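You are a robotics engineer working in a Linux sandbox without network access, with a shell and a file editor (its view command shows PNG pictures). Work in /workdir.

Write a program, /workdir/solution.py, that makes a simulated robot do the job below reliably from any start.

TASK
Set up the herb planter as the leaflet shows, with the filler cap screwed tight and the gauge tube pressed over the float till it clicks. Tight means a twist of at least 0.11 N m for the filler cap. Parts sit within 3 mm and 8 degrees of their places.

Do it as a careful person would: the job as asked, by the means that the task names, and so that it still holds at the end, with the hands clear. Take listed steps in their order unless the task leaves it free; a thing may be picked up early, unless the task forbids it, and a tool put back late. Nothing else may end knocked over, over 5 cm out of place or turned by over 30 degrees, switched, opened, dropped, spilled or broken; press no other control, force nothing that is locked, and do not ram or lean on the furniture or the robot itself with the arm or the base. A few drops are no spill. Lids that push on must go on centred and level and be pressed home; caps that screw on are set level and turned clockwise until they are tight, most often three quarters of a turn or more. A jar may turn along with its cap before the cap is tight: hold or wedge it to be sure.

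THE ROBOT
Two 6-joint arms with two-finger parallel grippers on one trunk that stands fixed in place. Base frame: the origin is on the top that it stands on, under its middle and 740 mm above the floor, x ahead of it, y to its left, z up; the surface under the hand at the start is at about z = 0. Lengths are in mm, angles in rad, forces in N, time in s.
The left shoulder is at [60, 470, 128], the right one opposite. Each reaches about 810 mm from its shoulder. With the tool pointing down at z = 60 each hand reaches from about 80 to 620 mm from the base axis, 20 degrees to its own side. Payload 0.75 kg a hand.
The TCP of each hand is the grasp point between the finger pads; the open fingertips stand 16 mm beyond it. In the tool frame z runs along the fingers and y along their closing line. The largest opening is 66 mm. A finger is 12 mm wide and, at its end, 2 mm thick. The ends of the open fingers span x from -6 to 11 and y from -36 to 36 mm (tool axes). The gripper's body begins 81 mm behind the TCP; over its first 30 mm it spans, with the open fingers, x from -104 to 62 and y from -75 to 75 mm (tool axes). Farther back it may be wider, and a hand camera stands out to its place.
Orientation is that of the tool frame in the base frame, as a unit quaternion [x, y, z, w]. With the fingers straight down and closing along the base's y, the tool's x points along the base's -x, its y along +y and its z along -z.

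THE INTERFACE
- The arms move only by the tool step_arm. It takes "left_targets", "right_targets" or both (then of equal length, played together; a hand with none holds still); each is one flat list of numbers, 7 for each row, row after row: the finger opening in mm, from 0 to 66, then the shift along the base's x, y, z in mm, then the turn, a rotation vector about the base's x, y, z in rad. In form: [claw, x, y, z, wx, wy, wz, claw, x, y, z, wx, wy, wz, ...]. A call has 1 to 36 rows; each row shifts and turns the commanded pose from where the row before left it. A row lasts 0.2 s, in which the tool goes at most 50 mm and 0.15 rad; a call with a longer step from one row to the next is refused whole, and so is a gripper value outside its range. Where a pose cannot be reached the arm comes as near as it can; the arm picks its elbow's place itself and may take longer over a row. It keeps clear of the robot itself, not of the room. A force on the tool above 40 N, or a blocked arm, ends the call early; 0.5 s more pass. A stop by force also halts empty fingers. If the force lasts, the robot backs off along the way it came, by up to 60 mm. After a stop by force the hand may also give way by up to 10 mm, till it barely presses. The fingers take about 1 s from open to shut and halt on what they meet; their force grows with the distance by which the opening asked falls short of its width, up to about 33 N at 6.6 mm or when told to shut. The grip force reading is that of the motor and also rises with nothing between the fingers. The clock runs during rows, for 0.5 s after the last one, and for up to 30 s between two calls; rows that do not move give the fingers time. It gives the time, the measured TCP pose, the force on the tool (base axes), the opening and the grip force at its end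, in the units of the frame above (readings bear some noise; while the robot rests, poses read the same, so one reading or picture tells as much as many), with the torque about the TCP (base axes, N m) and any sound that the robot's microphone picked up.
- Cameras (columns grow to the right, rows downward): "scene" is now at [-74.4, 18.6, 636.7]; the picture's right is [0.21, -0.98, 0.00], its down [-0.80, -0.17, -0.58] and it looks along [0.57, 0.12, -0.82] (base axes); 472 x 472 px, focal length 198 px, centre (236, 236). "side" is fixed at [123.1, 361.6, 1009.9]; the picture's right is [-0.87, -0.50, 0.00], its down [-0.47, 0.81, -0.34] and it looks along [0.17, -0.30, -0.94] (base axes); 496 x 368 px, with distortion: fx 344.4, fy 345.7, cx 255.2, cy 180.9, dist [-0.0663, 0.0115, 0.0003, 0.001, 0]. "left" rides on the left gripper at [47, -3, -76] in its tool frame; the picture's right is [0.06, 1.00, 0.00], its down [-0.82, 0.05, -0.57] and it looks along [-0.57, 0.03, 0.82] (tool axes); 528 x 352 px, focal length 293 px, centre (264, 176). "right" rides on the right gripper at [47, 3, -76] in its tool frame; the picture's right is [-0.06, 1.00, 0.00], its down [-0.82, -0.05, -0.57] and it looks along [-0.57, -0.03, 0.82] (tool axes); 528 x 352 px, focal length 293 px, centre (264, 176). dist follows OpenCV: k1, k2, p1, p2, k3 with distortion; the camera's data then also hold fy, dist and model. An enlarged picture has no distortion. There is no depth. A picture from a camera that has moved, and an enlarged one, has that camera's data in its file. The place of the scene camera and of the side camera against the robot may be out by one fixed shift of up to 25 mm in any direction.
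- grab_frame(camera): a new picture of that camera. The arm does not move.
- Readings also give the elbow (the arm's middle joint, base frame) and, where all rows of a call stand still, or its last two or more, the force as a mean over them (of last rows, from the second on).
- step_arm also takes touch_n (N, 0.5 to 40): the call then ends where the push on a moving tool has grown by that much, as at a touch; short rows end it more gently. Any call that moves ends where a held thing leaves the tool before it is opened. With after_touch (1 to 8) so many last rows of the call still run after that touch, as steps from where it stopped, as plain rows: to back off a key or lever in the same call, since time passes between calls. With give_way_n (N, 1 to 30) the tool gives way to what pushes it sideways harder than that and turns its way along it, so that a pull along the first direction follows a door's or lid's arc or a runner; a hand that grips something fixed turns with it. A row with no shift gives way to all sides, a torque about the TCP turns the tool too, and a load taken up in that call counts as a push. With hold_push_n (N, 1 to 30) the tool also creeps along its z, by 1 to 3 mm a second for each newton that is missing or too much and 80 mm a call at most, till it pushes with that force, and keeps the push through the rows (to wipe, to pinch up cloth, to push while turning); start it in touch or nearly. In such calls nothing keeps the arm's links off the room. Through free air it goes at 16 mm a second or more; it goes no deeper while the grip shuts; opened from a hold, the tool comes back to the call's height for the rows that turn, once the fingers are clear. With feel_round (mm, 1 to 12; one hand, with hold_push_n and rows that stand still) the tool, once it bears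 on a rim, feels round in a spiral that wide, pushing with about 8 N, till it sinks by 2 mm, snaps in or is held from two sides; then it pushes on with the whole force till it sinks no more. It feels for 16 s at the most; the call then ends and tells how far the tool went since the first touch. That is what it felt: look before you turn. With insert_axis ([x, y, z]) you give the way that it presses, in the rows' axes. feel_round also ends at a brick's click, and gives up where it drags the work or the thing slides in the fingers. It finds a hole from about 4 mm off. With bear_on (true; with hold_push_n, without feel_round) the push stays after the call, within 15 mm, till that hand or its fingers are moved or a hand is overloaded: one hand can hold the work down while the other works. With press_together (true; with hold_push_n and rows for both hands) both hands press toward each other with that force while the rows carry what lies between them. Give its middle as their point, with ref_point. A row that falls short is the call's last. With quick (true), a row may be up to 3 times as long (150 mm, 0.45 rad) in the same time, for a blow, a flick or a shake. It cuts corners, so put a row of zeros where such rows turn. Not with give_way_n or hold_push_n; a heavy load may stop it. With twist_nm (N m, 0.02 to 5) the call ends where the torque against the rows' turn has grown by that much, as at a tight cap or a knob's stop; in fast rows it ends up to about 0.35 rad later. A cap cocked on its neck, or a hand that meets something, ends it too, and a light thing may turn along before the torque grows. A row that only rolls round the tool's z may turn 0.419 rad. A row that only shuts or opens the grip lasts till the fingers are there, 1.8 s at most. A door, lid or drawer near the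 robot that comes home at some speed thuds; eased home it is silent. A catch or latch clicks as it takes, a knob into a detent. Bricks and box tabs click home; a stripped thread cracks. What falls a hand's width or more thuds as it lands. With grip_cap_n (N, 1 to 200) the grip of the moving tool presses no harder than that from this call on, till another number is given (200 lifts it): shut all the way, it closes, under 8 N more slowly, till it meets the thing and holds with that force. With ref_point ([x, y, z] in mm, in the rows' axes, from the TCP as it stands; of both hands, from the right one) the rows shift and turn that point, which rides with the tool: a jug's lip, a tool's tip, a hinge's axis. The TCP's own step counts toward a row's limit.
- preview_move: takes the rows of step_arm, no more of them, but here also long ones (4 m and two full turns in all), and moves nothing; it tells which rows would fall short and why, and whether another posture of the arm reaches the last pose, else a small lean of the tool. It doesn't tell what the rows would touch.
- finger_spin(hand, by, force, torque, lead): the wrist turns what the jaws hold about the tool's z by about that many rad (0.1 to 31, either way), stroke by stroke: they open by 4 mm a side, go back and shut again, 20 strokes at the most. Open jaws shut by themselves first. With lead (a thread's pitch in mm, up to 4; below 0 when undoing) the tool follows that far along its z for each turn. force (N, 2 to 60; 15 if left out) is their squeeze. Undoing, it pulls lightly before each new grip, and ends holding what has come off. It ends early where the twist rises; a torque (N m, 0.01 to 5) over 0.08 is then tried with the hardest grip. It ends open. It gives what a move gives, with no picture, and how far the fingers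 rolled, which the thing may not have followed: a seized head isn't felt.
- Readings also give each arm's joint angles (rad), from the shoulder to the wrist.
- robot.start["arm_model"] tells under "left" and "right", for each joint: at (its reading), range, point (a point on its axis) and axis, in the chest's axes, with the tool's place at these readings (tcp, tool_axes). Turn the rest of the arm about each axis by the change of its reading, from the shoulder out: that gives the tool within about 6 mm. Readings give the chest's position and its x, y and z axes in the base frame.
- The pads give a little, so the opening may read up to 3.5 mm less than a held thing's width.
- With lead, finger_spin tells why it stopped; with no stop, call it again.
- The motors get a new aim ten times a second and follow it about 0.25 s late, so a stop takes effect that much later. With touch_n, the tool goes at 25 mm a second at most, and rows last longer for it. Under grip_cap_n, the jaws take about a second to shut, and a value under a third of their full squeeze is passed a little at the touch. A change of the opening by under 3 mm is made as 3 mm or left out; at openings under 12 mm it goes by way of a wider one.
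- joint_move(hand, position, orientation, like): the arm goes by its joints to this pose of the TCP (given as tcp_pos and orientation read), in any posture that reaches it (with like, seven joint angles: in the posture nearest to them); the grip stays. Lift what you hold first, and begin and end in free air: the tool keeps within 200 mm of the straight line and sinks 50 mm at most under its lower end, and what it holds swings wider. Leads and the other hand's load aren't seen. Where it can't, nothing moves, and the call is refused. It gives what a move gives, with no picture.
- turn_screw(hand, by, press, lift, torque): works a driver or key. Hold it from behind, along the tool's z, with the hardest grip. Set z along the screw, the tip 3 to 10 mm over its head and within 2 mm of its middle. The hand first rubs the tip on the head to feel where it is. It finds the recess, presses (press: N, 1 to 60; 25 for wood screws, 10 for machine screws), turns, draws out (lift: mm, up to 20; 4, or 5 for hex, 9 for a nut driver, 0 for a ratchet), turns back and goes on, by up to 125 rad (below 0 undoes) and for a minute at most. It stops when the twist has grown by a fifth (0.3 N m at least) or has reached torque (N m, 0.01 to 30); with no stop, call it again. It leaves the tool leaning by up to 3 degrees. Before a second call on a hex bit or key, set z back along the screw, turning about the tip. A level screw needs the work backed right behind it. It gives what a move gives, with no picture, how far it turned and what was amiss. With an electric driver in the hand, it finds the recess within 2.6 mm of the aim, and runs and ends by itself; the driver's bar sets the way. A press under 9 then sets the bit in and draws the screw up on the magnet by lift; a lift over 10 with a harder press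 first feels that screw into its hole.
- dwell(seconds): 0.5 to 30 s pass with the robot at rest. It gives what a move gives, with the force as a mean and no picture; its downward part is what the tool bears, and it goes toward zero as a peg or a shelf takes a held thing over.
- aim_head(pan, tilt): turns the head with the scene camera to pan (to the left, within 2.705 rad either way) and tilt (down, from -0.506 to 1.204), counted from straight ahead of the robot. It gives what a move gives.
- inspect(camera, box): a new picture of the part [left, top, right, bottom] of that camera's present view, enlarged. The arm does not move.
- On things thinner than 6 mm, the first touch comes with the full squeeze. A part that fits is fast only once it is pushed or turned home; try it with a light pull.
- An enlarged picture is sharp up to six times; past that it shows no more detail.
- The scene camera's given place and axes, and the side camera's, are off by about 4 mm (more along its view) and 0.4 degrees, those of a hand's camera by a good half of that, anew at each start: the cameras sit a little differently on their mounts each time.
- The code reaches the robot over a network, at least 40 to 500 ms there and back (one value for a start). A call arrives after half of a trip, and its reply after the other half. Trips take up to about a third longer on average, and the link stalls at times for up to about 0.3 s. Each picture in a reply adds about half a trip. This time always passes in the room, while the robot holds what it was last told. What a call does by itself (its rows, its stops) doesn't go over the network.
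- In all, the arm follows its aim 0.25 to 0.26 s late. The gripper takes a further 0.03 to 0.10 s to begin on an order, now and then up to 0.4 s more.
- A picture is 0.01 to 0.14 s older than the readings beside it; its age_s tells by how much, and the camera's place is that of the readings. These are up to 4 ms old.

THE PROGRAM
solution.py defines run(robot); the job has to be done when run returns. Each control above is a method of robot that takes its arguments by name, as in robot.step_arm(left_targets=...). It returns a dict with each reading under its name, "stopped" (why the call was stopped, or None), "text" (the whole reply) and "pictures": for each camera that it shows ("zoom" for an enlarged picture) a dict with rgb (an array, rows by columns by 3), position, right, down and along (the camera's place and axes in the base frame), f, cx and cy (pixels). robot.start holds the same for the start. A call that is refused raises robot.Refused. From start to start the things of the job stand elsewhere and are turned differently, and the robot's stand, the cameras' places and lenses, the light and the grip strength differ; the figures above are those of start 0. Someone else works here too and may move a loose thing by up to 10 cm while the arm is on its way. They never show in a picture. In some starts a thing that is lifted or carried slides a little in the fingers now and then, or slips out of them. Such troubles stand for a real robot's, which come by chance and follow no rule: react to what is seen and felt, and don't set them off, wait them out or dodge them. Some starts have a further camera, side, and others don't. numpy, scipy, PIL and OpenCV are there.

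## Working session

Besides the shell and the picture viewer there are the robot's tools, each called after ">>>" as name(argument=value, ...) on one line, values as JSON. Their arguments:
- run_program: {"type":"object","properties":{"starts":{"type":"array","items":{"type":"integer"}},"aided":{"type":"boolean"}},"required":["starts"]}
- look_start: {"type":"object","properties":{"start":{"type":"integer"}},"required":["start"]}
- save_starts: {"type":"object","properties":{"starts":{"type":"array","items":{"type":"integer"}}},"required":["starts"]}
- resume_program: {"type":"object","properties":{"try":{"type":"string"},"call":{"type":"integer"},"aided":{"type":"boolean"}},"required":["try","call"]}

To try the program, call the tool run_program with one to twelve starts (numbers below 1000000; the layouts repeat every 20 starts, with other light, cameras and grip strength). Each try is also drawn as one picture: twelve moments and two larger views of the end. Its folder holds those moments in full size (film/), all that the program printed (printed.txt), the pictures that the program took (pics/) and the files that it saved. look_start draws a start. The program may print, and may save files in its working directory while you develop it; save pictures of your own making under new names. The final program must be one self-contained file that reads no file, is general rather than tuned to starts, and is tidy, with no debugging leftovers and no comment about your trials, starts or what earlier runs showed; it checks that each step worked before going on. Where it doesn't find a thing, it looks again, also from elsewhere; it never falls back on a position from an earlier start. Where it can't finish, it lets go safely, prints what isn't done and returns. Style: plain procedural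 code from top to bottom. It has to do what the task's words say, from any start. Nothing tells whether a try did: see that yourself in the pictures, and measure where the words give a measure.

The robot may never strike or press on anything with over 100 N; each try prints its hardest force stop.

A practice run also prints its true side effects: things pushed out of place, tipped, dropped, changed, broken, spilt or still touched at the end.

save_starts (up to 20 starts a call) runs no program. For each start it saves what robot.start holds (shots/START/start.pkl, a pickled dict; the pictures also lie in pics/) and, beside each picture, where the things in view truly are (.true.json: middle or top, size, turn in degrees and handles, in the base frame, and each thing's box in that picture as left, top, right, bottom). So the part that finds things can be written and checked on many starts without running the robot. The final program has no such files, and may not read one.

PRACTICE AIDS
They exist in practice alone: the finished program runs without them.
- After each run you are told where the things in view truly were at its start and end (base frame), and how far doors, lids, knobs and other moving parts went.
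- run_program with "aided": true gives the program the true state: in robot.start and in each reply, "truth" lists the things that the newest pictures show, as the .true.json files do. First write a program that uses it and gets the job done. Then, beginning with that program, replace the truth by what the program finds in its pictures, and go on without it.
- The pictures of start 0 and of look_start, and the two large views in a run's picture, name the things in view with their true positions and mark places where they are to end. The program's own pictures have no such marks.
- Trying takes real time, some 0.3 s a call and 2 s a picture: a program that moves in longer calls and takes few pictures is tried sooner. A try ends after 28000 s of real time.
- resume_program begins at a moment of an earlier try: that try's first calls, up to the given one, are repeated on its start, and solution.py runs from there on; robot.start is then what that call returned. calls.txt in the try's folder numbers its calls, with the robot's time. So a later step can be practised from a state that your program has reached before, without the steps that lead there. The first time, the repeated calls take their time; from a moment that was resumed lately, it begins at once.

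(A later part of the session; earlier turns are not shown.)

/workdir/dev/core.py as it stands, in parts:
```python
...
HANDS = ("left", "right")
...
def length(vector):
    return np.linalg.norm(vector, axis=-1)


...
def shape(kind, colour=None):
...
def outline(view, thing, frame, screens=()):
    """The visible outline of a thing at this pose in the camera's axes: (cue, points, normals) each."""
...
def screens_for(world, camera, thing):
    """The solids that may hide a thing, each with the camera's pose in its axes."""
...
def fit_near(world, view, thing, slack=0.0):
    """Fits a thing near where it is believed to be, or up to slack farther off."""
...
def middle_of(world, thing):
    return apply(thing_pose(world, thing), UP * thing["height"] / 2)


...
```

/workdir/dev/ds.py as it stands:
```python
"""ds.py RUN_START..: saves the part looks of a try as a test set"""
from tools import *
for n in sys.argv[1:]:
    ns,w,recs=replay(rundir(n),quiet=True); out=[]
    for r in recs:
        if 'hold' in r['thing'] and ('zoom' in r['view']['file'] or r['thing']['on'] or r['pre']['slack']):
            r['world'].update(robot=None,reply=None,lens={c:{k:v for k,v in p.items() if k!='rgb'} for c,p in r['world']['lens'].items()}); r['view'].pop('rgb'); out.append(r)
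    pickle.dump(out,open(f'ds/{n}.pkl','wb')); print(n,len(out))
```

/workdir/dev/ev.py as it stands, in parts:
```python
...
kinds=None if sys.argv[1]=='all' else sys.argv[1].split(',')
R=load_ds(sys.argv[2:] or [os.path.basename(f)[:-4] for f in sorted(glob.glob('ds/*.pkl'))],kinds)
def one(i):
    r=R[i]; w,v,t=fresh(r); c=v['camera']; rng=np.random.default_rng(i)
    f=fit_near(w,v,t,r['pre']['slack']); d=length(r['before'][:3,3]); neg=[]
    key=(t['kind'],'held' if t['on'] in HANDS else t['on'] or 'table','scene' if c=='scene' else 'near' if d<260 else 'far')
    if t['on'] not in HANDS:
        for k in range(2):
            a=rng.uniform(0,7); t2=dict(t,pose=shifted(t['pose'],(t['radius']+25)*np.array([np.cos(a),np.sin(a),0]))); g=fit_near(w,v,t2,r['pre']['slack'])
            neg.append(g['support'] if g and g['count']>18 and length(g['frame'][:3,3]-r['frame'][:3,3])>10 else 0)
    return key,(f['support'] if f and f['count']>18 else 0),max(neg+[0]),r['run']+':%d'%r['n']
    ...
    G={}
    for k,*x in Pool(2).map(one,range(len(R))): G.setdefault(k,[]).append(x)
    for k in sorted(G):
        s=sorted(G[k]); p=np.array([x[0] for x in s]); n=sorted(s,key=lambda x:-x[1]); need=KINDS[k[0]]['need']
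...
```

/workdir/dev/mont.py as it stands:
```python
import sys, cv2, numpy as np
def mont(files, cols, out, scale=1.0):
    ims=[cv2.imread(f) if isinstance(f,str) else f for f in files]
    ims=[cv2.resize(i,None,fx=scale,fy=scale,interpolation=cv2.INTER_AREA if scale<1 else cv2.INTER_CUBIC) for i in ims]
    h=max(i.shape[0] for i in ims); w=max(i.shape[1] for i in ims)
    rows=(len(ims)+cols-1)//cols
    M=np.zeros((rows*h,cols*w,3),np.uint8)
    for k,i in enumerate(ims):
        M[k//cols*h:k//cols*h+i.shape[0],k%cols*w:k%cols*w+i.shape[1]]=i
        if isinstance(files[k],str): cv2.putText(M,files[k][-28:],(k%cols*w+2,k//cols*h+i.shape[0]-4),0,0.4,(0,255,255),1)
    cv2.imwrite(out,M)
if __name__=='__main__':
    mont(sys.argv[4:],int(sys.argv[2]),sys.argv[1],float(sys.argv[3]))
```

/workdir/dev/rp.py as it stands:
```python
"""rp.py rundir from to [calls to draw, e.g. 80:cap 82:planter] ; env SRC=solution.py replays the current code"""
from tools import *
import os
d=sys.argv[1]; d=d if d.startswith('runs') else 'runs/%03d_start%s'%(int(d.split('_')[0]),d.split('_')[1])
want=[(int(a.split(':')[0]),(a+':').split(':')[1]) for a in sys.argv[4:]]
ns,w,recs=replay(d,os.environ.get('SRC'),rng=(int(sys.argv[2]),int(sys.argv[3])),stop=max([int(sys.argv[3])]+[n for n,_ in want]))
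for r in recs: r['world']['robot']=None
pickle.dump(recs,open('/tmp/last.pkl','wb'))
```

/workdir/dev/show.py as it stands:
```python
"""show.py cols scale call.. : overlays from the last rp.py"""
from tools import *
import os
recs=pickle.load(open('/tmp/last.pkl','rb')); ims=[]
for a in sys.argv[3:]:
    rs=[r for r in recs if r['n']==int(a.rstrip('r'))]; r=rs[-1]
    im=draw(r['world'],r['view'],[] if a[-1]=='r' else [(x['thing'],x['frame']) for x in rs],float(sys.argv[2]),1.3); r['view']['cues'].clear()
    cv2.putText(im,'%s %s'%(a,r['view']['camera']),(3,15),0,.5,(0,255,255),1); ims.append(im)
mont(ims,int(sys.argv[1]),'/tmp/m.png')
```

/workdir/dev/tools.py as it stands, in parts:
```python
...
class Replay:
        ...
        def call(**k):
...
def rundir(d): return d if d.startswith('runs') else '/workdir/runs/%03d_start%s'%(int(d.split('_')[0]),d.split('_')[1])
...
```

View /tmp/m.png

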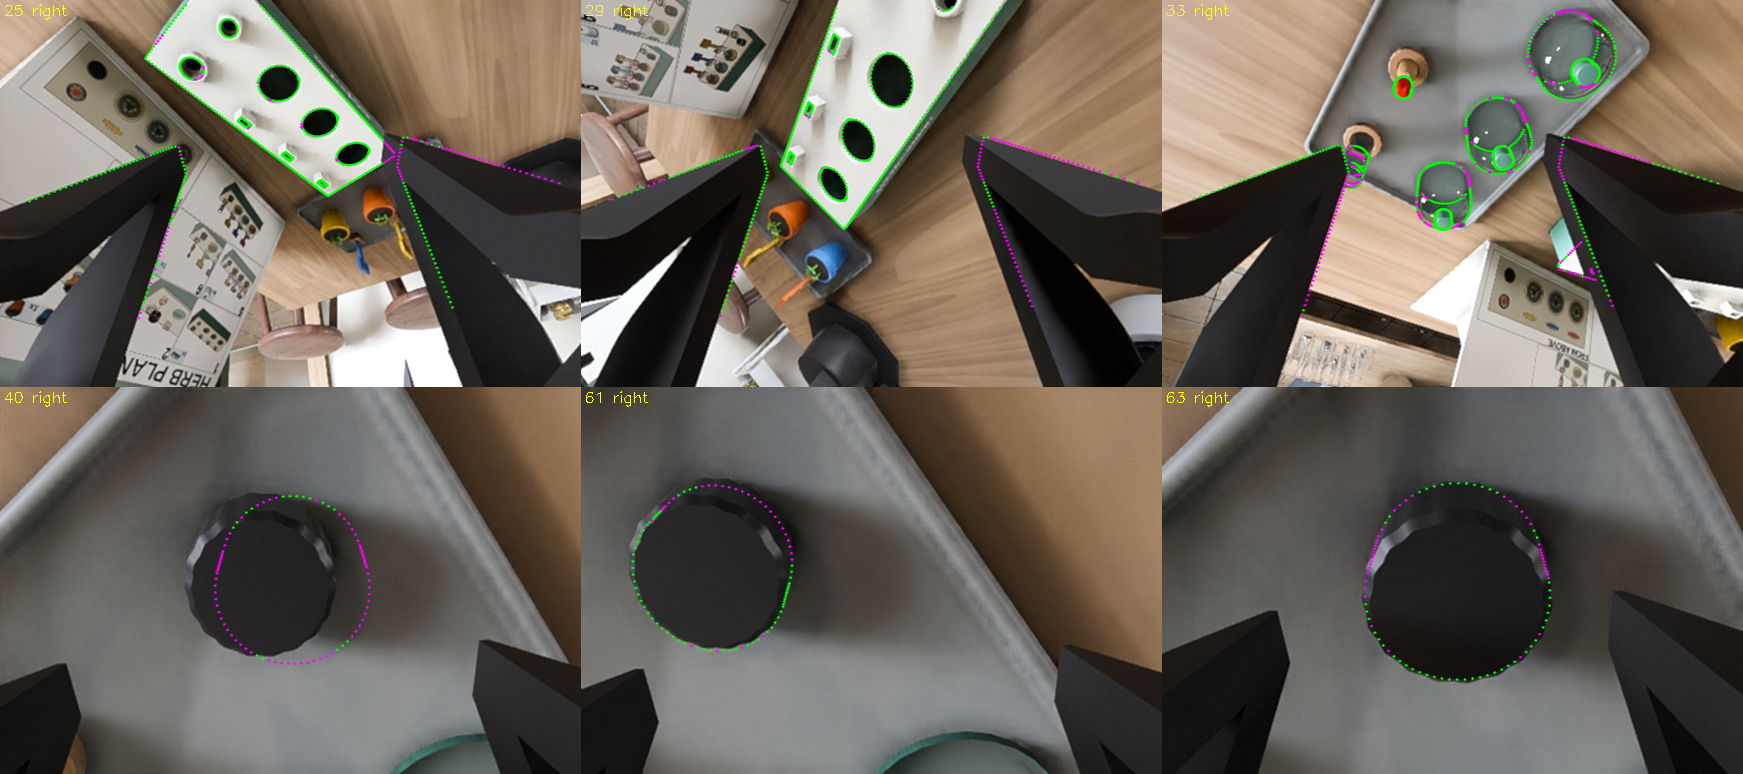

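```bash
cd /workdir; grep -n "tube" runs/018_start113/trace.txt | cut -d: -f2- | awk '$1>100' | head -32 | cut -c1-120
```

```text
666 ## grasp right tube
671 r: tube 0.64 s3 0.4 z5.1 l0.4 err(4 5 0) t0 |
673 r: tube 0.76 s3 0.4 z5.0 l0.4 err(4 5 -0) t0 |
675 r: tube 0.70 s1 0.2 z4.9 l0.4 err(4 5 -0) t0 |
678 r: tube 0.54 s3 1.3 z31.9 l0.7 err(6 5 -1) t1 |
678 ## place right tube None
682 s: NO tube  0.0 |
683 l: NO tube 0.27 s-1 0.0 |
684 r: tube 0.45 s1 0.4 z13.6 l0.5 err(0 2 -0) t1 |
686 r: tube 0.45 s0 0.0 z4.9 l0.2 err(0 2 -0) t0 |
688 l: tube 0.42 s6 2.5 z0.6 l0.3 err(0 1 1) t0 |
689 r: tube 0.43 s1 0.3 z0.5 l0.1 err(0 1 1) t0 |
689 == tube right IN beside 0.8 above 0.5 lean 0.1
689 ## release right tube None
694 r: tube 0.47 s1 1.6 z-0.8 l0.3 err(0 2 -1) t0 |
694 ## grasp left tube
699 l: NO tube 0.17 s-1 0.0 |
699 >> tube: it is not where it was
702 ## search tube
704 s: pl 0.91 s3 0.1 | NO tube  0.0 |
705 l: pl 0.85 s4 0.7 | NO tube  0.0 |
706 r: pl 0.89 s1 1.1 | NO tube  0.0 |
738 ## grasp right tube
741 >> tube: it is not where it was
744 ## search tube
746 s: pl 0.90 s3 0.0 | NO tube  0.0 |
747 l: pl 0.85 s1 0.5 | NO tube  0.0 |
748 r: pl 0.87 s1 0.8 | NO tube  0.0 |
789 >> tube: the tube is not to be seen
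789 ## search tube
791 s: pl 0.90 s3 0.0 | NO tube  0.0 |
792 l: pl 0.87 s1 0.8 | NO tube  0.0 |
```

```bash
cd /workdir && python3 dev/rp.py 18_113 712 712 >/dev/null; python3 dev/show.py 3 1.1 686 694 699; cp /tmp/m.png /tmp/m1.png; cat > dev/pic.py <<'EOF'
"""pic.py cols scale RUN:call.. raw pictures"""
from tools import *
ims=[]
for a in sys.argv[3:]:
    d,n=a.split(':'); d=rundir(d); R=Replay(d); k=sum(len(r['pictures']) for _,_,r in R.log[:int(n)-1] if not isinstance(r,str))
    im=cv2.resize(cv2.imread(R.files[k]),None,fx=float(sys.argv[2]),fy=float(sys.argv[2]),interpolation=cv2.INTER_CUBIC); cv2.putText(im,a,(3,15),0,.5,(0,255,255),1); ims.append(im)
mont(ims,int(sys.argv[1]),'/tmp/m.png')
EOF
python3 dev/pic.py 3 1.1 18_113:699 18_113:707 18_113:694; python3 - <<'EOF'
import cv2,numpy as np
a,b=cv2.imread('/tmp/m1.png'),cv2.imread('/tmp/m.png'); w=max(a.shape[1],b.shape[1]); p=lambda x:np.pad(x,((0,0),(0,w-x.shape[1]),(0,0))); cv2.imwrite('/tmp/m.png',np.vstack([p(a),p(b)]))
EOF
```

```text
(no output)
```

View /tmp/m.png

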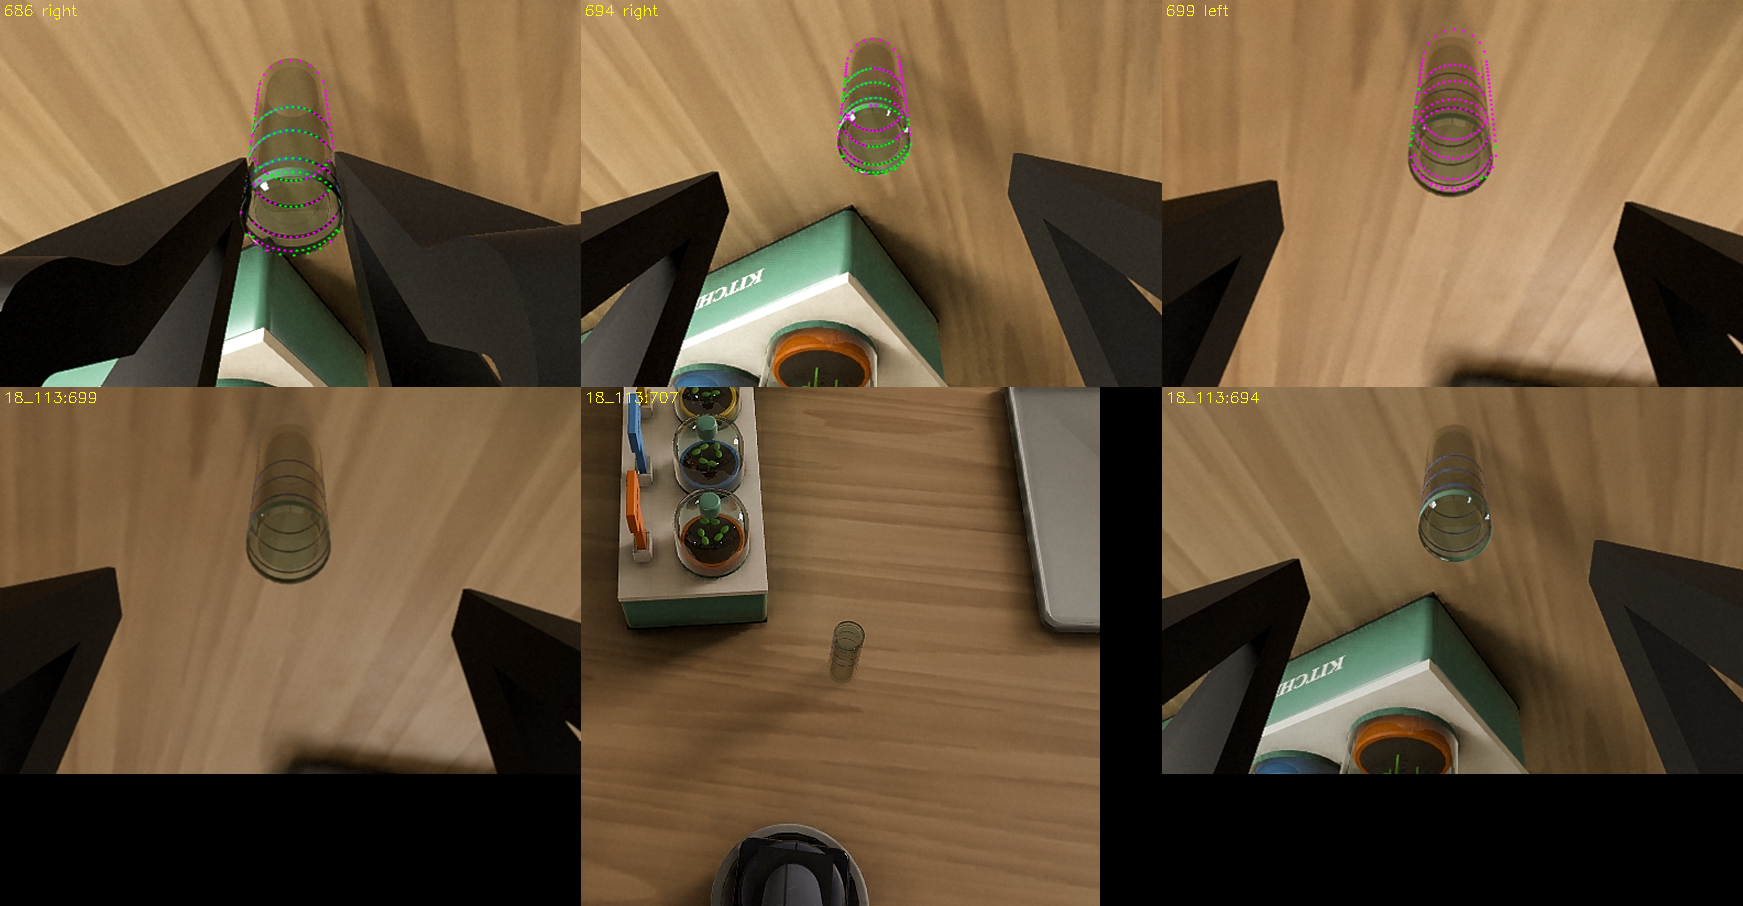

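```bash
cd /workdir; (python3 dev/ds.py 18_100 18_101 18_103 18_105 18_107 18_112 > /tmp/ds1.txt 2>&1 &) ; python3 dev/ds.py 18_110 18_111 18_113 18_115 18_118 2>&1 | tail -8; sleep 20; cat /tmp/ds1.txt; ls ds
```

```text
18_110 232
18_111 202
18_113 262
18_115 320
18_118 222
18_100 262
18_101 250
18_103 229
18_105 285
18_107 268
18_112 46
13_14.pkl
13_18.pkl
13_3.pkl
14_16.pkl
14_17.pkl
14_19.pkl
14_2.pkl
14_4.pkl
14_5.pkl
14_6.pkl
14_9.pkl
18_100.pkl
18_101.pkl
18_103.pkl
18_105.pkl
18_107.pkl
18_110.pkl
18_111.pkl
18_112.pkl
18_113.pkl
18_115.pkl
18_118.pkl
w_14_9_532.pkl
```

```bash
cd /workdir && sed -i "s#glob.glob('ds/\*.pkl')#glob.glob('ds/[0-9]*.pkl')#" dev/ev.py && python3 - <<'EOF'
s=open('/workdir/dev/ev.py').read()
s=s.replace("def one(i):","core.borne_out=lambda *a,**k: True\ndef one(i):")
s=s.replace("key=(t['kind'],'held' if t['on'] in HANDS else t['on'] or 'table',","key=(t['kind'],'held' if t['on'] in HANDS else t['on'] or ('table' if t['pose'][2,3]<4 else 'tray'),")
s=s.replace("for k,*x in Pool(2).map(one,range(len(R))): G.setdefault(k,[]).append(x)","for k,*x in Pool(2).map(one,range(len(R))):\n        if x[0]>=0: G.setdefault(k,[]).append(x)")
s=s.replace("    f=fit_near(w,v,t,r['pre']['slack']);","    if sum(len(x[1]) for x in outline(v,t,r['frame'],screens_for(w,c,t)))<50: return 0,-1,0,0\n    if r['truth'] and not any(x['name'].endswith(t['kind']) and length(middle_of(r['world'],r['thing'])-x['centre'])<10 for x in r['truth']): return 0,-1,0,0\n    f=fit_near(w,v,t,r['pre']['slack']);")
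open('/workdir/dev/ev.py','w').write(s)
EOF
time python3 dev/ev.py cap,tube,float
```

```text
cap held far 46 fail 0 q10 0.64 med 0.80 13_3:54=0.44 18_103:55=0.49 | neg 
cap held near 125 fail 4 q10 0.48 med 0.75 18_107:56=0.40 14_2:61=0.41 14_2:76=0.41 | neg 
cap held scene 3 fail 0 q10 0.56 med 0.63  | neg 
cap planter far 18 fail 0 q10 0.63 med 0.80  | neg 14_9:109=0.56 18_111:121=0.50
cap planter near 19 fail 0 q10 0.83 med 0.94  | neg 18_111:120=0.50 13_18:107=0.38
cap planter scene 7 fail 0 q10 0.83 med 0.92  | neg 
cap table near 66 fail 0 q10 0.56 med 0.65  | neg 
cap tray near 56 fail 0 q10 0.60 med 0.68  | neg 
float held far 33 fail 2 q10 0.56 med 0.81 18_105:695=0.00 14_5:529=0.42 18_115:580=0.54 | neg 
float held near 93 fail 3 q10 0.59 med 0.70 18_101:572=0.36 18_113:639=0.41 14_5:554=0.49 | neg 
float held scene 6 fail 0 q10 0.84 med 0.89  | neg 
float planter far 17 fail 0 q10 0.70 med 0.85  | neg 
float planter near 18 fail 0 q10 0.80 med 0.88  | neg 
float planter scene 4 fail 0 q10 0.79 med 0.86  | neg 18_107:598=0.61
float table near 32 fail 0 q10 0.62 med 0.70  | neg 
float tray near 54 fail 0 q10 0.81 med 0.91  | neg 
tube held far 126 fail 4 q10 0.46 med 0.62 14_19:626=0.00 14_5:620=0.00 14_6:551=0.00 | neg 
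tube held near 220 fail 0 q10 0.51 med 0.67  | neg 
tube held scene 6 fail 1 q10 0.28 med 0.62 18_107:695=0.00 | neg 
tube planter far 18 fail 0 q10 0.62 med 0.69  | neg 14_5:643=0.45 14_9:542=0.32
tube planter near 24 fail 0 q10 0.56 med 0.73 18_105:807=0.25 | neg 14_6:562=0.26 18_107:744=0.22
tube planter scene 5 fail 0 q10 0.52 med 0.61  | neg 18_105:809=0.38
tube table near 29 fail 1 q10 0.33 med 0.56 18_113:699=0.17 | neg 18_105:744=0.14 18_100:689=0.12
tube tray near 54 fail 0 q10 0.68 med 0.76  | neg 18_105:716=0.24 14_2:623=0.23
real	0m43.424s
user	1m19.952s
sys	0m0.875s
```

```bash
cd /workdir; wc -l dev/src/*; ls dev runs
```

```text
  111 dev/src/01_head.py
   79 dev/src/02_shapes.py
  200 dev/src/03_state.py
  239 dev/src/04_vision.py
  156 dev/src/05_motion.py
  190 dev/src/06_find.py
  126 dev/src/07_plan.py
  275 dev/src/08_handle.py
 1376 total
dev:
a.py
b.py
ba.py
base0.py
build.sh
core.py
ds.py
ed.py
err.py
ev.py
log.py
mont.py
msg.py
pic.py
plan.py
plot.py
poses.pkl
res.py
rp.py
sh.py
shapes.py
show.py
src
src_v14
t1.py
t2.py
t3.py
t4.py
t5.py
tools.py
tr.py

runs:
002_start1
004_start5
005_start1
006_start12
006_start8
007_start14
008_start13
008_start18
008_start19
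008_start2
008_start3
008_start7
009_start13
009_start19
009_start2
010_start12
010_start14
011_start12
011_start14
011_start3
012_start12
012_start14
012_start3
012_start7
013_start14
013_start18
013_start3
014_start0
014_start1
014_start14
014_start16
014_start17
014_start19
014_start2
014_start4
014_start5
014_start6
014_start7
014_start9
015_start9
016_start9
017_start9
018_start100
018_start101
018_start103
018_start105
018_start107
018_start108
018_start110
018_start111
018_start112
018_start113
018_start115
018_start118
```

```bash
cd /workdir; cat dev/src/01* dev/src/02* dev/src/03*
```

```text
"""Sets up the herb planter as its leaflet shows: cap, pots, markers, cloches, float, gauge tube.

Every thing has a small shape model whose outline is fitted to the pictures. One Kalman filter
holds the poses of the things and the errors of the arms and cameras. Lengths are in mm, angles
in rad, and poses are 4 x 4 matrices; a thing's origin is the middle of its foot.
"""
import cv2
import numpy as np
from scipy.spatial import ConvexHull

HANDS = ("left", "right")
UP = np.array([0.0, 0.0, 1.0])

# The leaflet, in the planter's axes: x runs toward the two necks, y toward the marker slots.
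COLOURS = ("orange", "blue", "yellow")
STEPS = ("cap", "orange pot", "blue pot", "yellow pot", "orange marker", "blue marker", "yellow marker",
         "cloche 1", "cloche 2", "cloche 3", "float", "tube")
BAYS = (-105.0, -35.0, 35.0)
HOLE_Y, SLOT_Y = -16.0, 37.0
NECK, COLLAR = (110.0, -26.0), (110.0, 29.0)
DECK, SLOT_TOP, NECK_TOP, COLLAR_TOP = 56.0, 70.0, 66.0, 64.0
TRAY_FLOOR = 5.0
LEAD, STROKE, TWIST = 3.0, 1.5, 0.17

# For each kind: radius and height, and the share of its outline that a picture needs to show.
# For the parts also: width and force of the grip, height of the fingertips on the part, and the
# heights of its foot where it clears its place, where it passes the rim and where it comes to rest.
KINDS = {
    "planter": dict(radius=155, height=70, need=0.56),
    "leaflet": dict(radius=250, height=265, need=0.4),
    "cap": dict(radius=16, height=16.3, need=0.44, width=32, force=15, hold=4, entry=66, rim=66, rest=62.4),
    "pot": dict(radius=24.5, height=60, need=0.5, width=49, force=11, hold=36, entry=56, rim=56, rest=22),
    "marker": dict(radius=19, height=80, need=0.55, width=5.5, force=200, hold=62, entry=70, rim=70, rest=56),
    "cloche": dict(radius=28.5, height=64, need=0.42, width=15, force=15, hold=53, entry=82, rim=68, rest=56),
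    "float": dict(radius=8, height=59, need=0.5, width=12, force=11, hold=44, entry=64, rim=57, rest=44),
    "tube": dict(radius=11, height=66, need=0.24, width=22, force=15, hold=49, entry=103, rim=64, rest=57),
}
VAGUE = {"cloche": 4.0, "tube": 1.5, "cap": 2.0}
FOOTPRINTS = {"planter": ((0, 0), (145, 56)), "leaflet": ((400, 0), (400, 210))}

# The arms: joints in use, half the dead band that friction gives each, its sag, and its give for 1 N mm.
JOINTS = [0, 1, 3, 4, 5, 6]
DEAD_BAND = np.array([1.5, 11.0, 6.0, 2.5, 3.5, 2.0]) * 1e-3
SAG = np.array([0.0, 12.0, 8.0, 10.0, 10.0, 0.0]) * 1e-3
GIVE = np.array([4.0, 3.5, 3.6, 8.0, 8.0, 8.0]) * 1e-6
OPEN, FINGERTIP = 66.0, 16.0
PAD = np.array([0.5, 0.0, 11.0])


class Trouble(Exception):
    """A step did not work out."""


# ---------------------------------------------------------------- geometry

def turn(vector):
    return cv2.Rodrigues(np.array(vector, float))[0]


def pose(place, axes=np.eye(3)):
    frame = np.eye(4)
    frame[:3, :3], frame[:3, 3] = axes, place
    return frame


def upright(place, yaw):
    return pose(place, turn(yaw * UP))


def inverse(frame):
    return pose(-frame[:3, 3] @ frame[:3, :3], frame[:3, :3].T)


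def apply(frame, points):
    return np.asarray(points, float) @ frame[:3, :3].T + frame[:3, 3]


def shifted(frame, shift):
    return pose(frame[:3, 3] + shift, frame[:3, :3])


def nudged(frame, step):
    """The pose shifted by step[:3] and turned about its own origin by step[3:]."""
    return pose(frame[:3, 3] + step[:3], turn(step[3:]) @ frame[:3, :3])


def gap(target, frame):
    """The step that nudges frame onto target."""
    axes = target[:3, :3] @ frame[:3, :3].T
    spin = (axes - axes.T)[[2, 0, 1], [1, 2, 0]] / 2
    if np.trace(axes) < 2.9999:
        spin = cv2.Rodrigues(axes)[0].ravel()
    return np.concatenate([target[:3, 3] - frame[:3, 3], spin])


def length(vector):
    return np.linalg.norm(vector, axis=-1)


def wrap(angle):
    return (angle + np.pi) % (2 * np.pi) - np.pi


def heading(vector):
    return np.arctan2(vector[1], vector[0])


def lean(frame):
    return np.arccos(np.clip(frame[2, 2], -1, 1))


# ---------------------------------------------------------------- shapes

def lathe(*profile, at=(0.0, 0.0)):
    """Corners of a round body from its (radius, height) pairs."""
    angles = np.linspace(0, 2 * np.pi, 40, endpoint=False)
    return np.vstack([np.c_[at[0] + r * np.cos(angles), at[1] + r * np.sin(angles), np.full(40, z)]
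                      for r, z in profile])


def block(half_x, half_y, *heights, at=(0.0, 0.0)):
    """Points round the edges of a box."""
    steps = np.linspace(-1, 1, 15)
    rim = [(x, y) for x in steps for y in steps if max(abs(x), abs(y)) == 1]
    return np.array([(at[0] + x * half_x, at[1] + y * half_y, z) for z in heights for x, y in rim])


def piece(corners, cue=None, role="solid", samples=48):
    """A convex piece. A solid hides what is behind it; a hole, a ring and glass do not."""
    made = dict(corners=corners, cue=cue, role=role, samples=samples)
    if role == "solid":
        made["planes"] = np.unique(ConvexHull(corners).equations.round(4), axis=0)
        made["middle"] = corners.mean(0)
        made["reach"] = length(corners - made["middle"]).max()
    return made


def shape(kind, colour=None):
    if kind == "cap":
        return [piece(lathe((16.15, 0.0), (16.15, 14.9), (14.9, 16.25)), "knurl", samples=90)]
    if kind == "pot":
        return [piece(lathe((24.65, 33.8), (24.7, 45.2), (23.9, 46.2)), colour, samples=90),
                piece(lathe((17.2, 0.0), (23.0, 33.8)), colour, samples=80),
                piece(lathe((21.3, 46.2)), colour, "hole"),
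                piece(lathe((9, 52), (15, 56), (15, 60)), role="glass")]
    if kind == "marker":
        return [piece(block(18.6, 2.9, 56.8, 79.8), colour, samples=70),
                piece(block(6.78, 2.82, 0.0, 57.8), colour, samples=110)]
    if kind == "cloche":
        return [piece(lathe((7.35, 51.1), (7.9, 63.2), (6.9, 64.2)), "green", samples=70),
                piece(lathe((28.0, 2.2)), "band", "ring", samples=70),
                piece(lathe((28.15, 1), (27.5, 32), (27.1, 39), (25.2, 45), (19.9, 49), (10, 51)), "dome", "glass", 90)]
    if kind == "float":
        return [piece(lathe((6.3, 44.0), (6.3, 54.7), (3.3, 59.0)), "red", samples=70),
                piece(lathe((8.0, 0.3), (8.0, 17.5), (4.3, 22.2)), "cork", samples=60),
                piece(lathe((2.6, 21), (2.6, 44)))]
    if kind == "tube":
        return ([piece(lathe((11.4, z)), "line", "ring") for z in (33.9, 46.3, 58.6)]
                + [piece(lathe((11.3, 63.7)), "band", "ring"),
                   piece(lathe((11.2, 0.0), (11.2, 65.3)), "glass", "glass", samples=60)])
    if kind == "leaflet":
        sheet = [(depth + 0.577 * z, y, z) for depth in (0, 2) for y in np.linspace(-210, 210, 22)
                 for z in np.linspace(3, 263, 14)]
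        return [piece(np.array(sheet), "paper", samples=200)]
    pieces = [piece(block(145.05, 56.05, DECK - 5.7, DECK), "white", samples=220),
              piece(block(143, 54, 0, DECK - 6)),
              piece(lathe((7.7, NECK_TOP - 0.3), at=NECK), "white", "hole", samples=24),
              piece(lathe((11.25, COLLAR_TOP - 0.3), at=COLLAR), "white", "hole", samples=36),
              piece(lathe((11, DECK), (11, NECK_TOP - 0.5), at=NECK)),
              piece(lathe((14.5, DECK), (14.5, COLLAR_TOP - 0.5), at=COLLAR))]
    for x in BAYS:
        pieces += [piece(lathe((22, DECK), (22, DECK - 5.7), at=(x, HOLE_Y)), "white", "hole", samples=40),
                   piece(block(7.2, 3.2, SLOT_TOP, at=(x, SLOT_Y)), "white", "hole", samples=24),
                   piece(block(10.5, 6.5, DECK, SLOT_TOP - 0.2, at=(x, SLOT_Y)))]
    return pieces


def gripper_shape(opening):
    """Fingers, their slides and the gripper's body, in tool axes."""
    finger = np.array([(6.9, 0.36, 17.06), (-2.47, -0.03, 16.15), (6.9, 2.05, 17.06), (-2.47, 2.05, 16.15),
                       (16.88, 4.67, -30), (-19.37, 4.67, -30), (16.88, 20.8, -30), (-19.37, 26.77, -30)])
    root = block(22, 13, -81, -29, at=(-1, 18))
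    slide = block(21, 18, -81, -36, at=(6, 24))
    pieces = [piece(block(83, 75, -200, -82, at=(-21, 0)))]
    for side in (-1, 1):
        for corners, cue in ((finger, "black"), (root, None), (slide, None)):
            pieces.append(piece((corners + [0, opening / 2, 0]) * [1, side, 1], cue, samples=140))
    return pieces


# ---------------------------------------------------------------- what is known

# An arm's share of the filter: joint offsets, flex, stand, camera mount, and this posture's play.
OFFSET, FLEX, STAND, MOUNT, PLAY = (np.arange(6) + 6 * k for k in range(5))
ARM_DOUBT = np.array([0.015, 0.025, 0.025, 0.04, 0.04, 0.07] + [0.01, 0.015, 0.04, 0.04, 0.03, 0.03]
                     + [0.7] * 3 + [0.002] * 3 + [2.5] * 3 + [0.005] * 3 + [0.0006] * 6)


def camera_axes(picture):
    u, _, v = np.linalg.svd(np.c_[picture["right"], picture["down"], picture["along"]])
    return pose(picture["position"], u @ v)


def new_arm(start, hand, first):
    model = start["arm_model"][hand]
    points = np.array(model["point"])[JOINTS]
    signs = np.where([1, 0, 0, 1, 0, 1], np.sign(model["axis"][0][2]), 1.0)
    upper = points[2] - points[1]
    outward = turn(signs[0] * model["at"][0] * UP)[:, 0]
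    tool = pose(start[hand + "_tcp_pos"], np.array(model["tool_axes"]).T)
    return dict(slots=first + np.arange(30), signs=signs, limits=np.array(model["range"])[JOINTS],
                shoulder=points[1] + np.round(start["chest position"]), upper=length(upper),
                bend=np.arctan2(upper @ outward, upper[2]) - model["at"][1],
                fore=length(points[4] - points[2]), wrist=length(model["tcp"] - points[4]),
                mount=inverse(tool) @ camera_axes(start["pictures"][hand]),
                wound=np.zeros(6), push=0.0, grip=OPEN, parked=False)


def new_world(robot):
    start = robot.start
    world = dict(robot=robot, things={}, white={}, scene=np.arange(60, 66),
                 arms={hand: new_arm(start, hand, 30 * k) for k, hand in enumerate(HANDS)},
                 lens=dict(start["pictures"]))
    listed = [(kind, kind, None) for kind in ("planter", "leaflet", "cap", "float", "tube")]
    for number, colour in enumerate(COLOURS, 1):
        listed += [(colour + " pot", "pot", colour), (colour + " marker", "marker", colour),
                   (f"cloche {number}", "cloche", None)]
    for k, (name, kind, colour) in enumerate(listed):
        world["things"][name] = dict(KINDS[kind], name=name, kind=kind, pieces=shape(kind, colour),
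                                     slots=66 + 6 * k + np.arange(6), pose=None, on=None, fast=False, turned=0.0,
                                     in_holder=kind in ("marker", "float", "tube"))
    doubt = np.concatenate([ARM_DOUBT, ARM_DOUBT, [13] * 3, [0.008] * 3, np.zeros(6 * len(listed))])
    world["state"], world["cov"] = np.zeros(len(doubt)), np.diag(doubt ** 2)
    take_readings(world, start)
    for arm in world["arms"].values():
        arm["goal"] = arm["joints"]
    return world


def take_readings(world, reply):
    world["reply"] = reply
    for hand, arm in world["arms"].items():
        joints = np.array(reply[hand + "_joint angles"])[JOINTS] * arm["signs"]
        frame, rates = forward(arm, joints)
        rest = reply[hand + "_tcp_pos"] - frame[:3, 3]
        arm["joints"] = joints + rates[:3].T @ np.linalg.solve(rates[:3] @ rates[:3].T + 1e5 * np.eye(3), rest)
        arm["opening"] = reply[hand + "_width"]


def forward(arm, joints):
    """The tool's pose at these joint angles, and how it changes with each of them."""
    waist = turn(joints[0] * UP)
    side = waist[:, 1]
    fore = turn((joints[1] + joints[2]) * side) @ waist
    rolled = fore @ turn(joints[3] * UP)
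    axes = rolled @ turn([0, joints[4], 0]) @ turn(joints[5] * UP)
    elbow = arm["shoulder"] + arm["upper"] * turn((joints[1] + arm["bend"]) * side)[:, 2]
    wrist = elbow + arm["fore"] * fore[:, 2]
    tcp = wrist + arm["wrist"] * axes[:, 2]
    spins = np.array([UP, side, side, fore[:, 2], rolled[:, 1], axes[:, 2]])
    levers = tcp - np.array([arm["shoulder"], arm["shoulder"], elbow, wrist, wrist, wrist])
    return pose(tcp, axes), np.vstack([np.cross(spins, levers).T, spins.T])


def backward(arm, frame):
    """Joint angles for a tool pose, elbow up; a pose too far off gives a stretched arm."""
    reach = frame[:3, 3] - arm["wrist"] * frame[:3, 2] - arm["shoulder"]
    upper, fore = arm["upper"], arm["fore"]
    fold = np.arccos(np.clip((reach @ reach - upper ** 2 - fore ** 2) / (2 * upper * fore), -1, 1))
    pitch = np.arctan2(length(reach[:2]), reach[2]) - np.arctan2(fore * np.sin(fold), upper + fore * np.cos(fold))
    rest = (turn(heading(reach) * UP) @ turn([0, pitch + fold, 0])).T @ frame[:3, :3]
    return np.array([heading(reach), pitch - arm["bend"], fold + arm["bend"], heading(rest[:, 2]),
                     lean(rest), np.arctan2(rest[2, 1], -rest[2, 0])])


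def loads(frame, rates, offset=(0, 0, -120)):
    """How hard a weight at this point of the tool pulls on each joint, for a lever of 300 mm."""
    return -(rates[2] + np.cross(rates[3:].T, frame[:3, :3] @ offset)[:, 2]) / 300


def tool_pose(world, hand, joints=None, state=None):
    """Where the tool truly is at these readings."""
    arm = world["arms"][hand]
    joints = arm["joints"] if joints is None else joints
    errors = (world["state"] if state is None else state)[arm["slots"]]
    frame, rates = forward(arm, joints)
    weight = loads(frame, rates)
    bent = joints + errors[OFFSET] + errors[PLAY]
    bent[1:5] += errors[FLEX[:4]] * weight[1:5]
    bent[3:5] += errors[FLEX[4:]] * (loads(frame, rates, (-30, 0, -120)) - weight)[3:5]
    return nudged(pose(arm["shoulder"]), errors[STAND]) @ shifted(forward(arm, bent)[0], -arm["shoulder"])


def joints_for(world, hand, frame):
    """The readings at which the tool truly has this pose."""
    arm = world["arms"][hand]
    wanted = backward(arm, frame)
    joints = wanted.copy()
    for _ in range(3):
        joints += wrap(wanted - backward(arm, tool_pose(world, hand, joints)))
    return joints


def camera_pose(world, camera, state=None):
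    state = world["state"] if state is None else state
    if camera == "scene":
        return nudged(camera_axes(world["lens"]["scene"]), state[world["scene"]])
    return tool_pose(world, camera, state=state) @ mount_pose(world, camera, state)


def mount_pose(world, hand, state):
    arm = world["arms"][hand]
    return nudged(arm["mount"], state[arm["slots"][MOUNT]])


def own_pose(world, thing, state=None):
    """A thing's pose on what bears it: the table, the planter or a hand."""
    state = world["state"] if state is None else state
    return nudged(thing["pose"], state[thing["slots"]]) if len(thing["slots"]) else thing["pose"]


def thing_pose(world, thing, state=None):
    frame = own_pose(world, thing, state)
    if thing["on"] in HANDS:
        return tool_pose(world, thing["on"], state=state) @ frame
    if thing["on"] == "planter":
        return own_pose(world, world["things"]["planter"], state) @ frame
    return frame


def forget(world, slots, doubt):
    world["state"][slots] = 0
    world["cov"][slots, :] = 0
    world["cov"][:, slots] = 0
    loosen(world, slots, doubt)


def loosen(world, slots, doubt):
    """Adds doubt: a list of deviations, or a matrix whose columns are independent errors."""
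    doubt = np.diag(doubt) if np.ndim(doubt) == 1 else doubt
    world["cov"][np.ix_(slots, slots)] += doubt @ doubt.T


def assume(world, thing, on, frame, doubt):
    thing["on"], thing["pose"] = on, frame
    forget(world, thing["slots"], doubt)


def seen_from(world, camera, thing, state):
    """A thing's pose in a camera's axes, and how it changes with the state."""
    def relative(values):
        if thing["on"] == camera:
            return inverse(mount_pose(world, camera, values)) @ own_pose(world, thing, values)
        return inverse(camera_pose(world, camera, values)) @ thing_pose(world, thing, values)

    shares = {"scene": world["scene"], "planter": world["things"]["planter"]["slots"], None: [],
              **{hand: arm["slots"] for hand, arm in world["arms"].items()}}
    frame, rates = relative(state), np.zeros((6, len(state)))
    for slot in {*thing["slots"], *shares[camera], *shares[thing["on"]]}:
        moved = state.copy()
        moved[slot] += 1e-4
        rates[:, slot] = gap(relative(moved), frame) / 1e-4
    return frame, rates


def absorb(world, camera, thing, fit, limit=np.inf):
    """Kalman update from a fitted outline; a fit that is too much of a surprise is left out."""
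    state, cov = world["state"], world["cov"]
    size = max(thing["radius"], thing["height"] / 2)
    flaws = np.c_[np.diag([0.08] * 3 + [0.12 / size] * 3), np.append(fit["frame"][:3, 3], [0] * 3) * 0.2 / size]
    flaws = VAGUE.get(thing["kind"], 1.0) * fit["rows"] @ flaws
    noise = np.eye(6) + flaws @ flaws.T
    guess = state
    for _ in range(3):
        frame, rates = seen_from(world, camera, thing, guess)
        rates = fit["rows"] @ rates
        news = rates @ (guess - state) - fit["rest"] - fit["rows"] @ gap(frame, fit["frame"])
        spread = np.linalg.inv(rates @ cov @ rates.T + noise)
        gain = cov @ rates.T @ spread
        guess, before = state + gain @ news, guess
        if np.abs(guess - before).max() < 0.5:
            break
    fit["surprise"] = news @ spread @ news
    if fit["surprise"] > limit:
        return False
    keep = np.eye(len(state)) - gain @ rates
    world["state"], world["cov"] = guess, keep @ cov @ keep.T + gain @ noise @ gain.T
    return True
```

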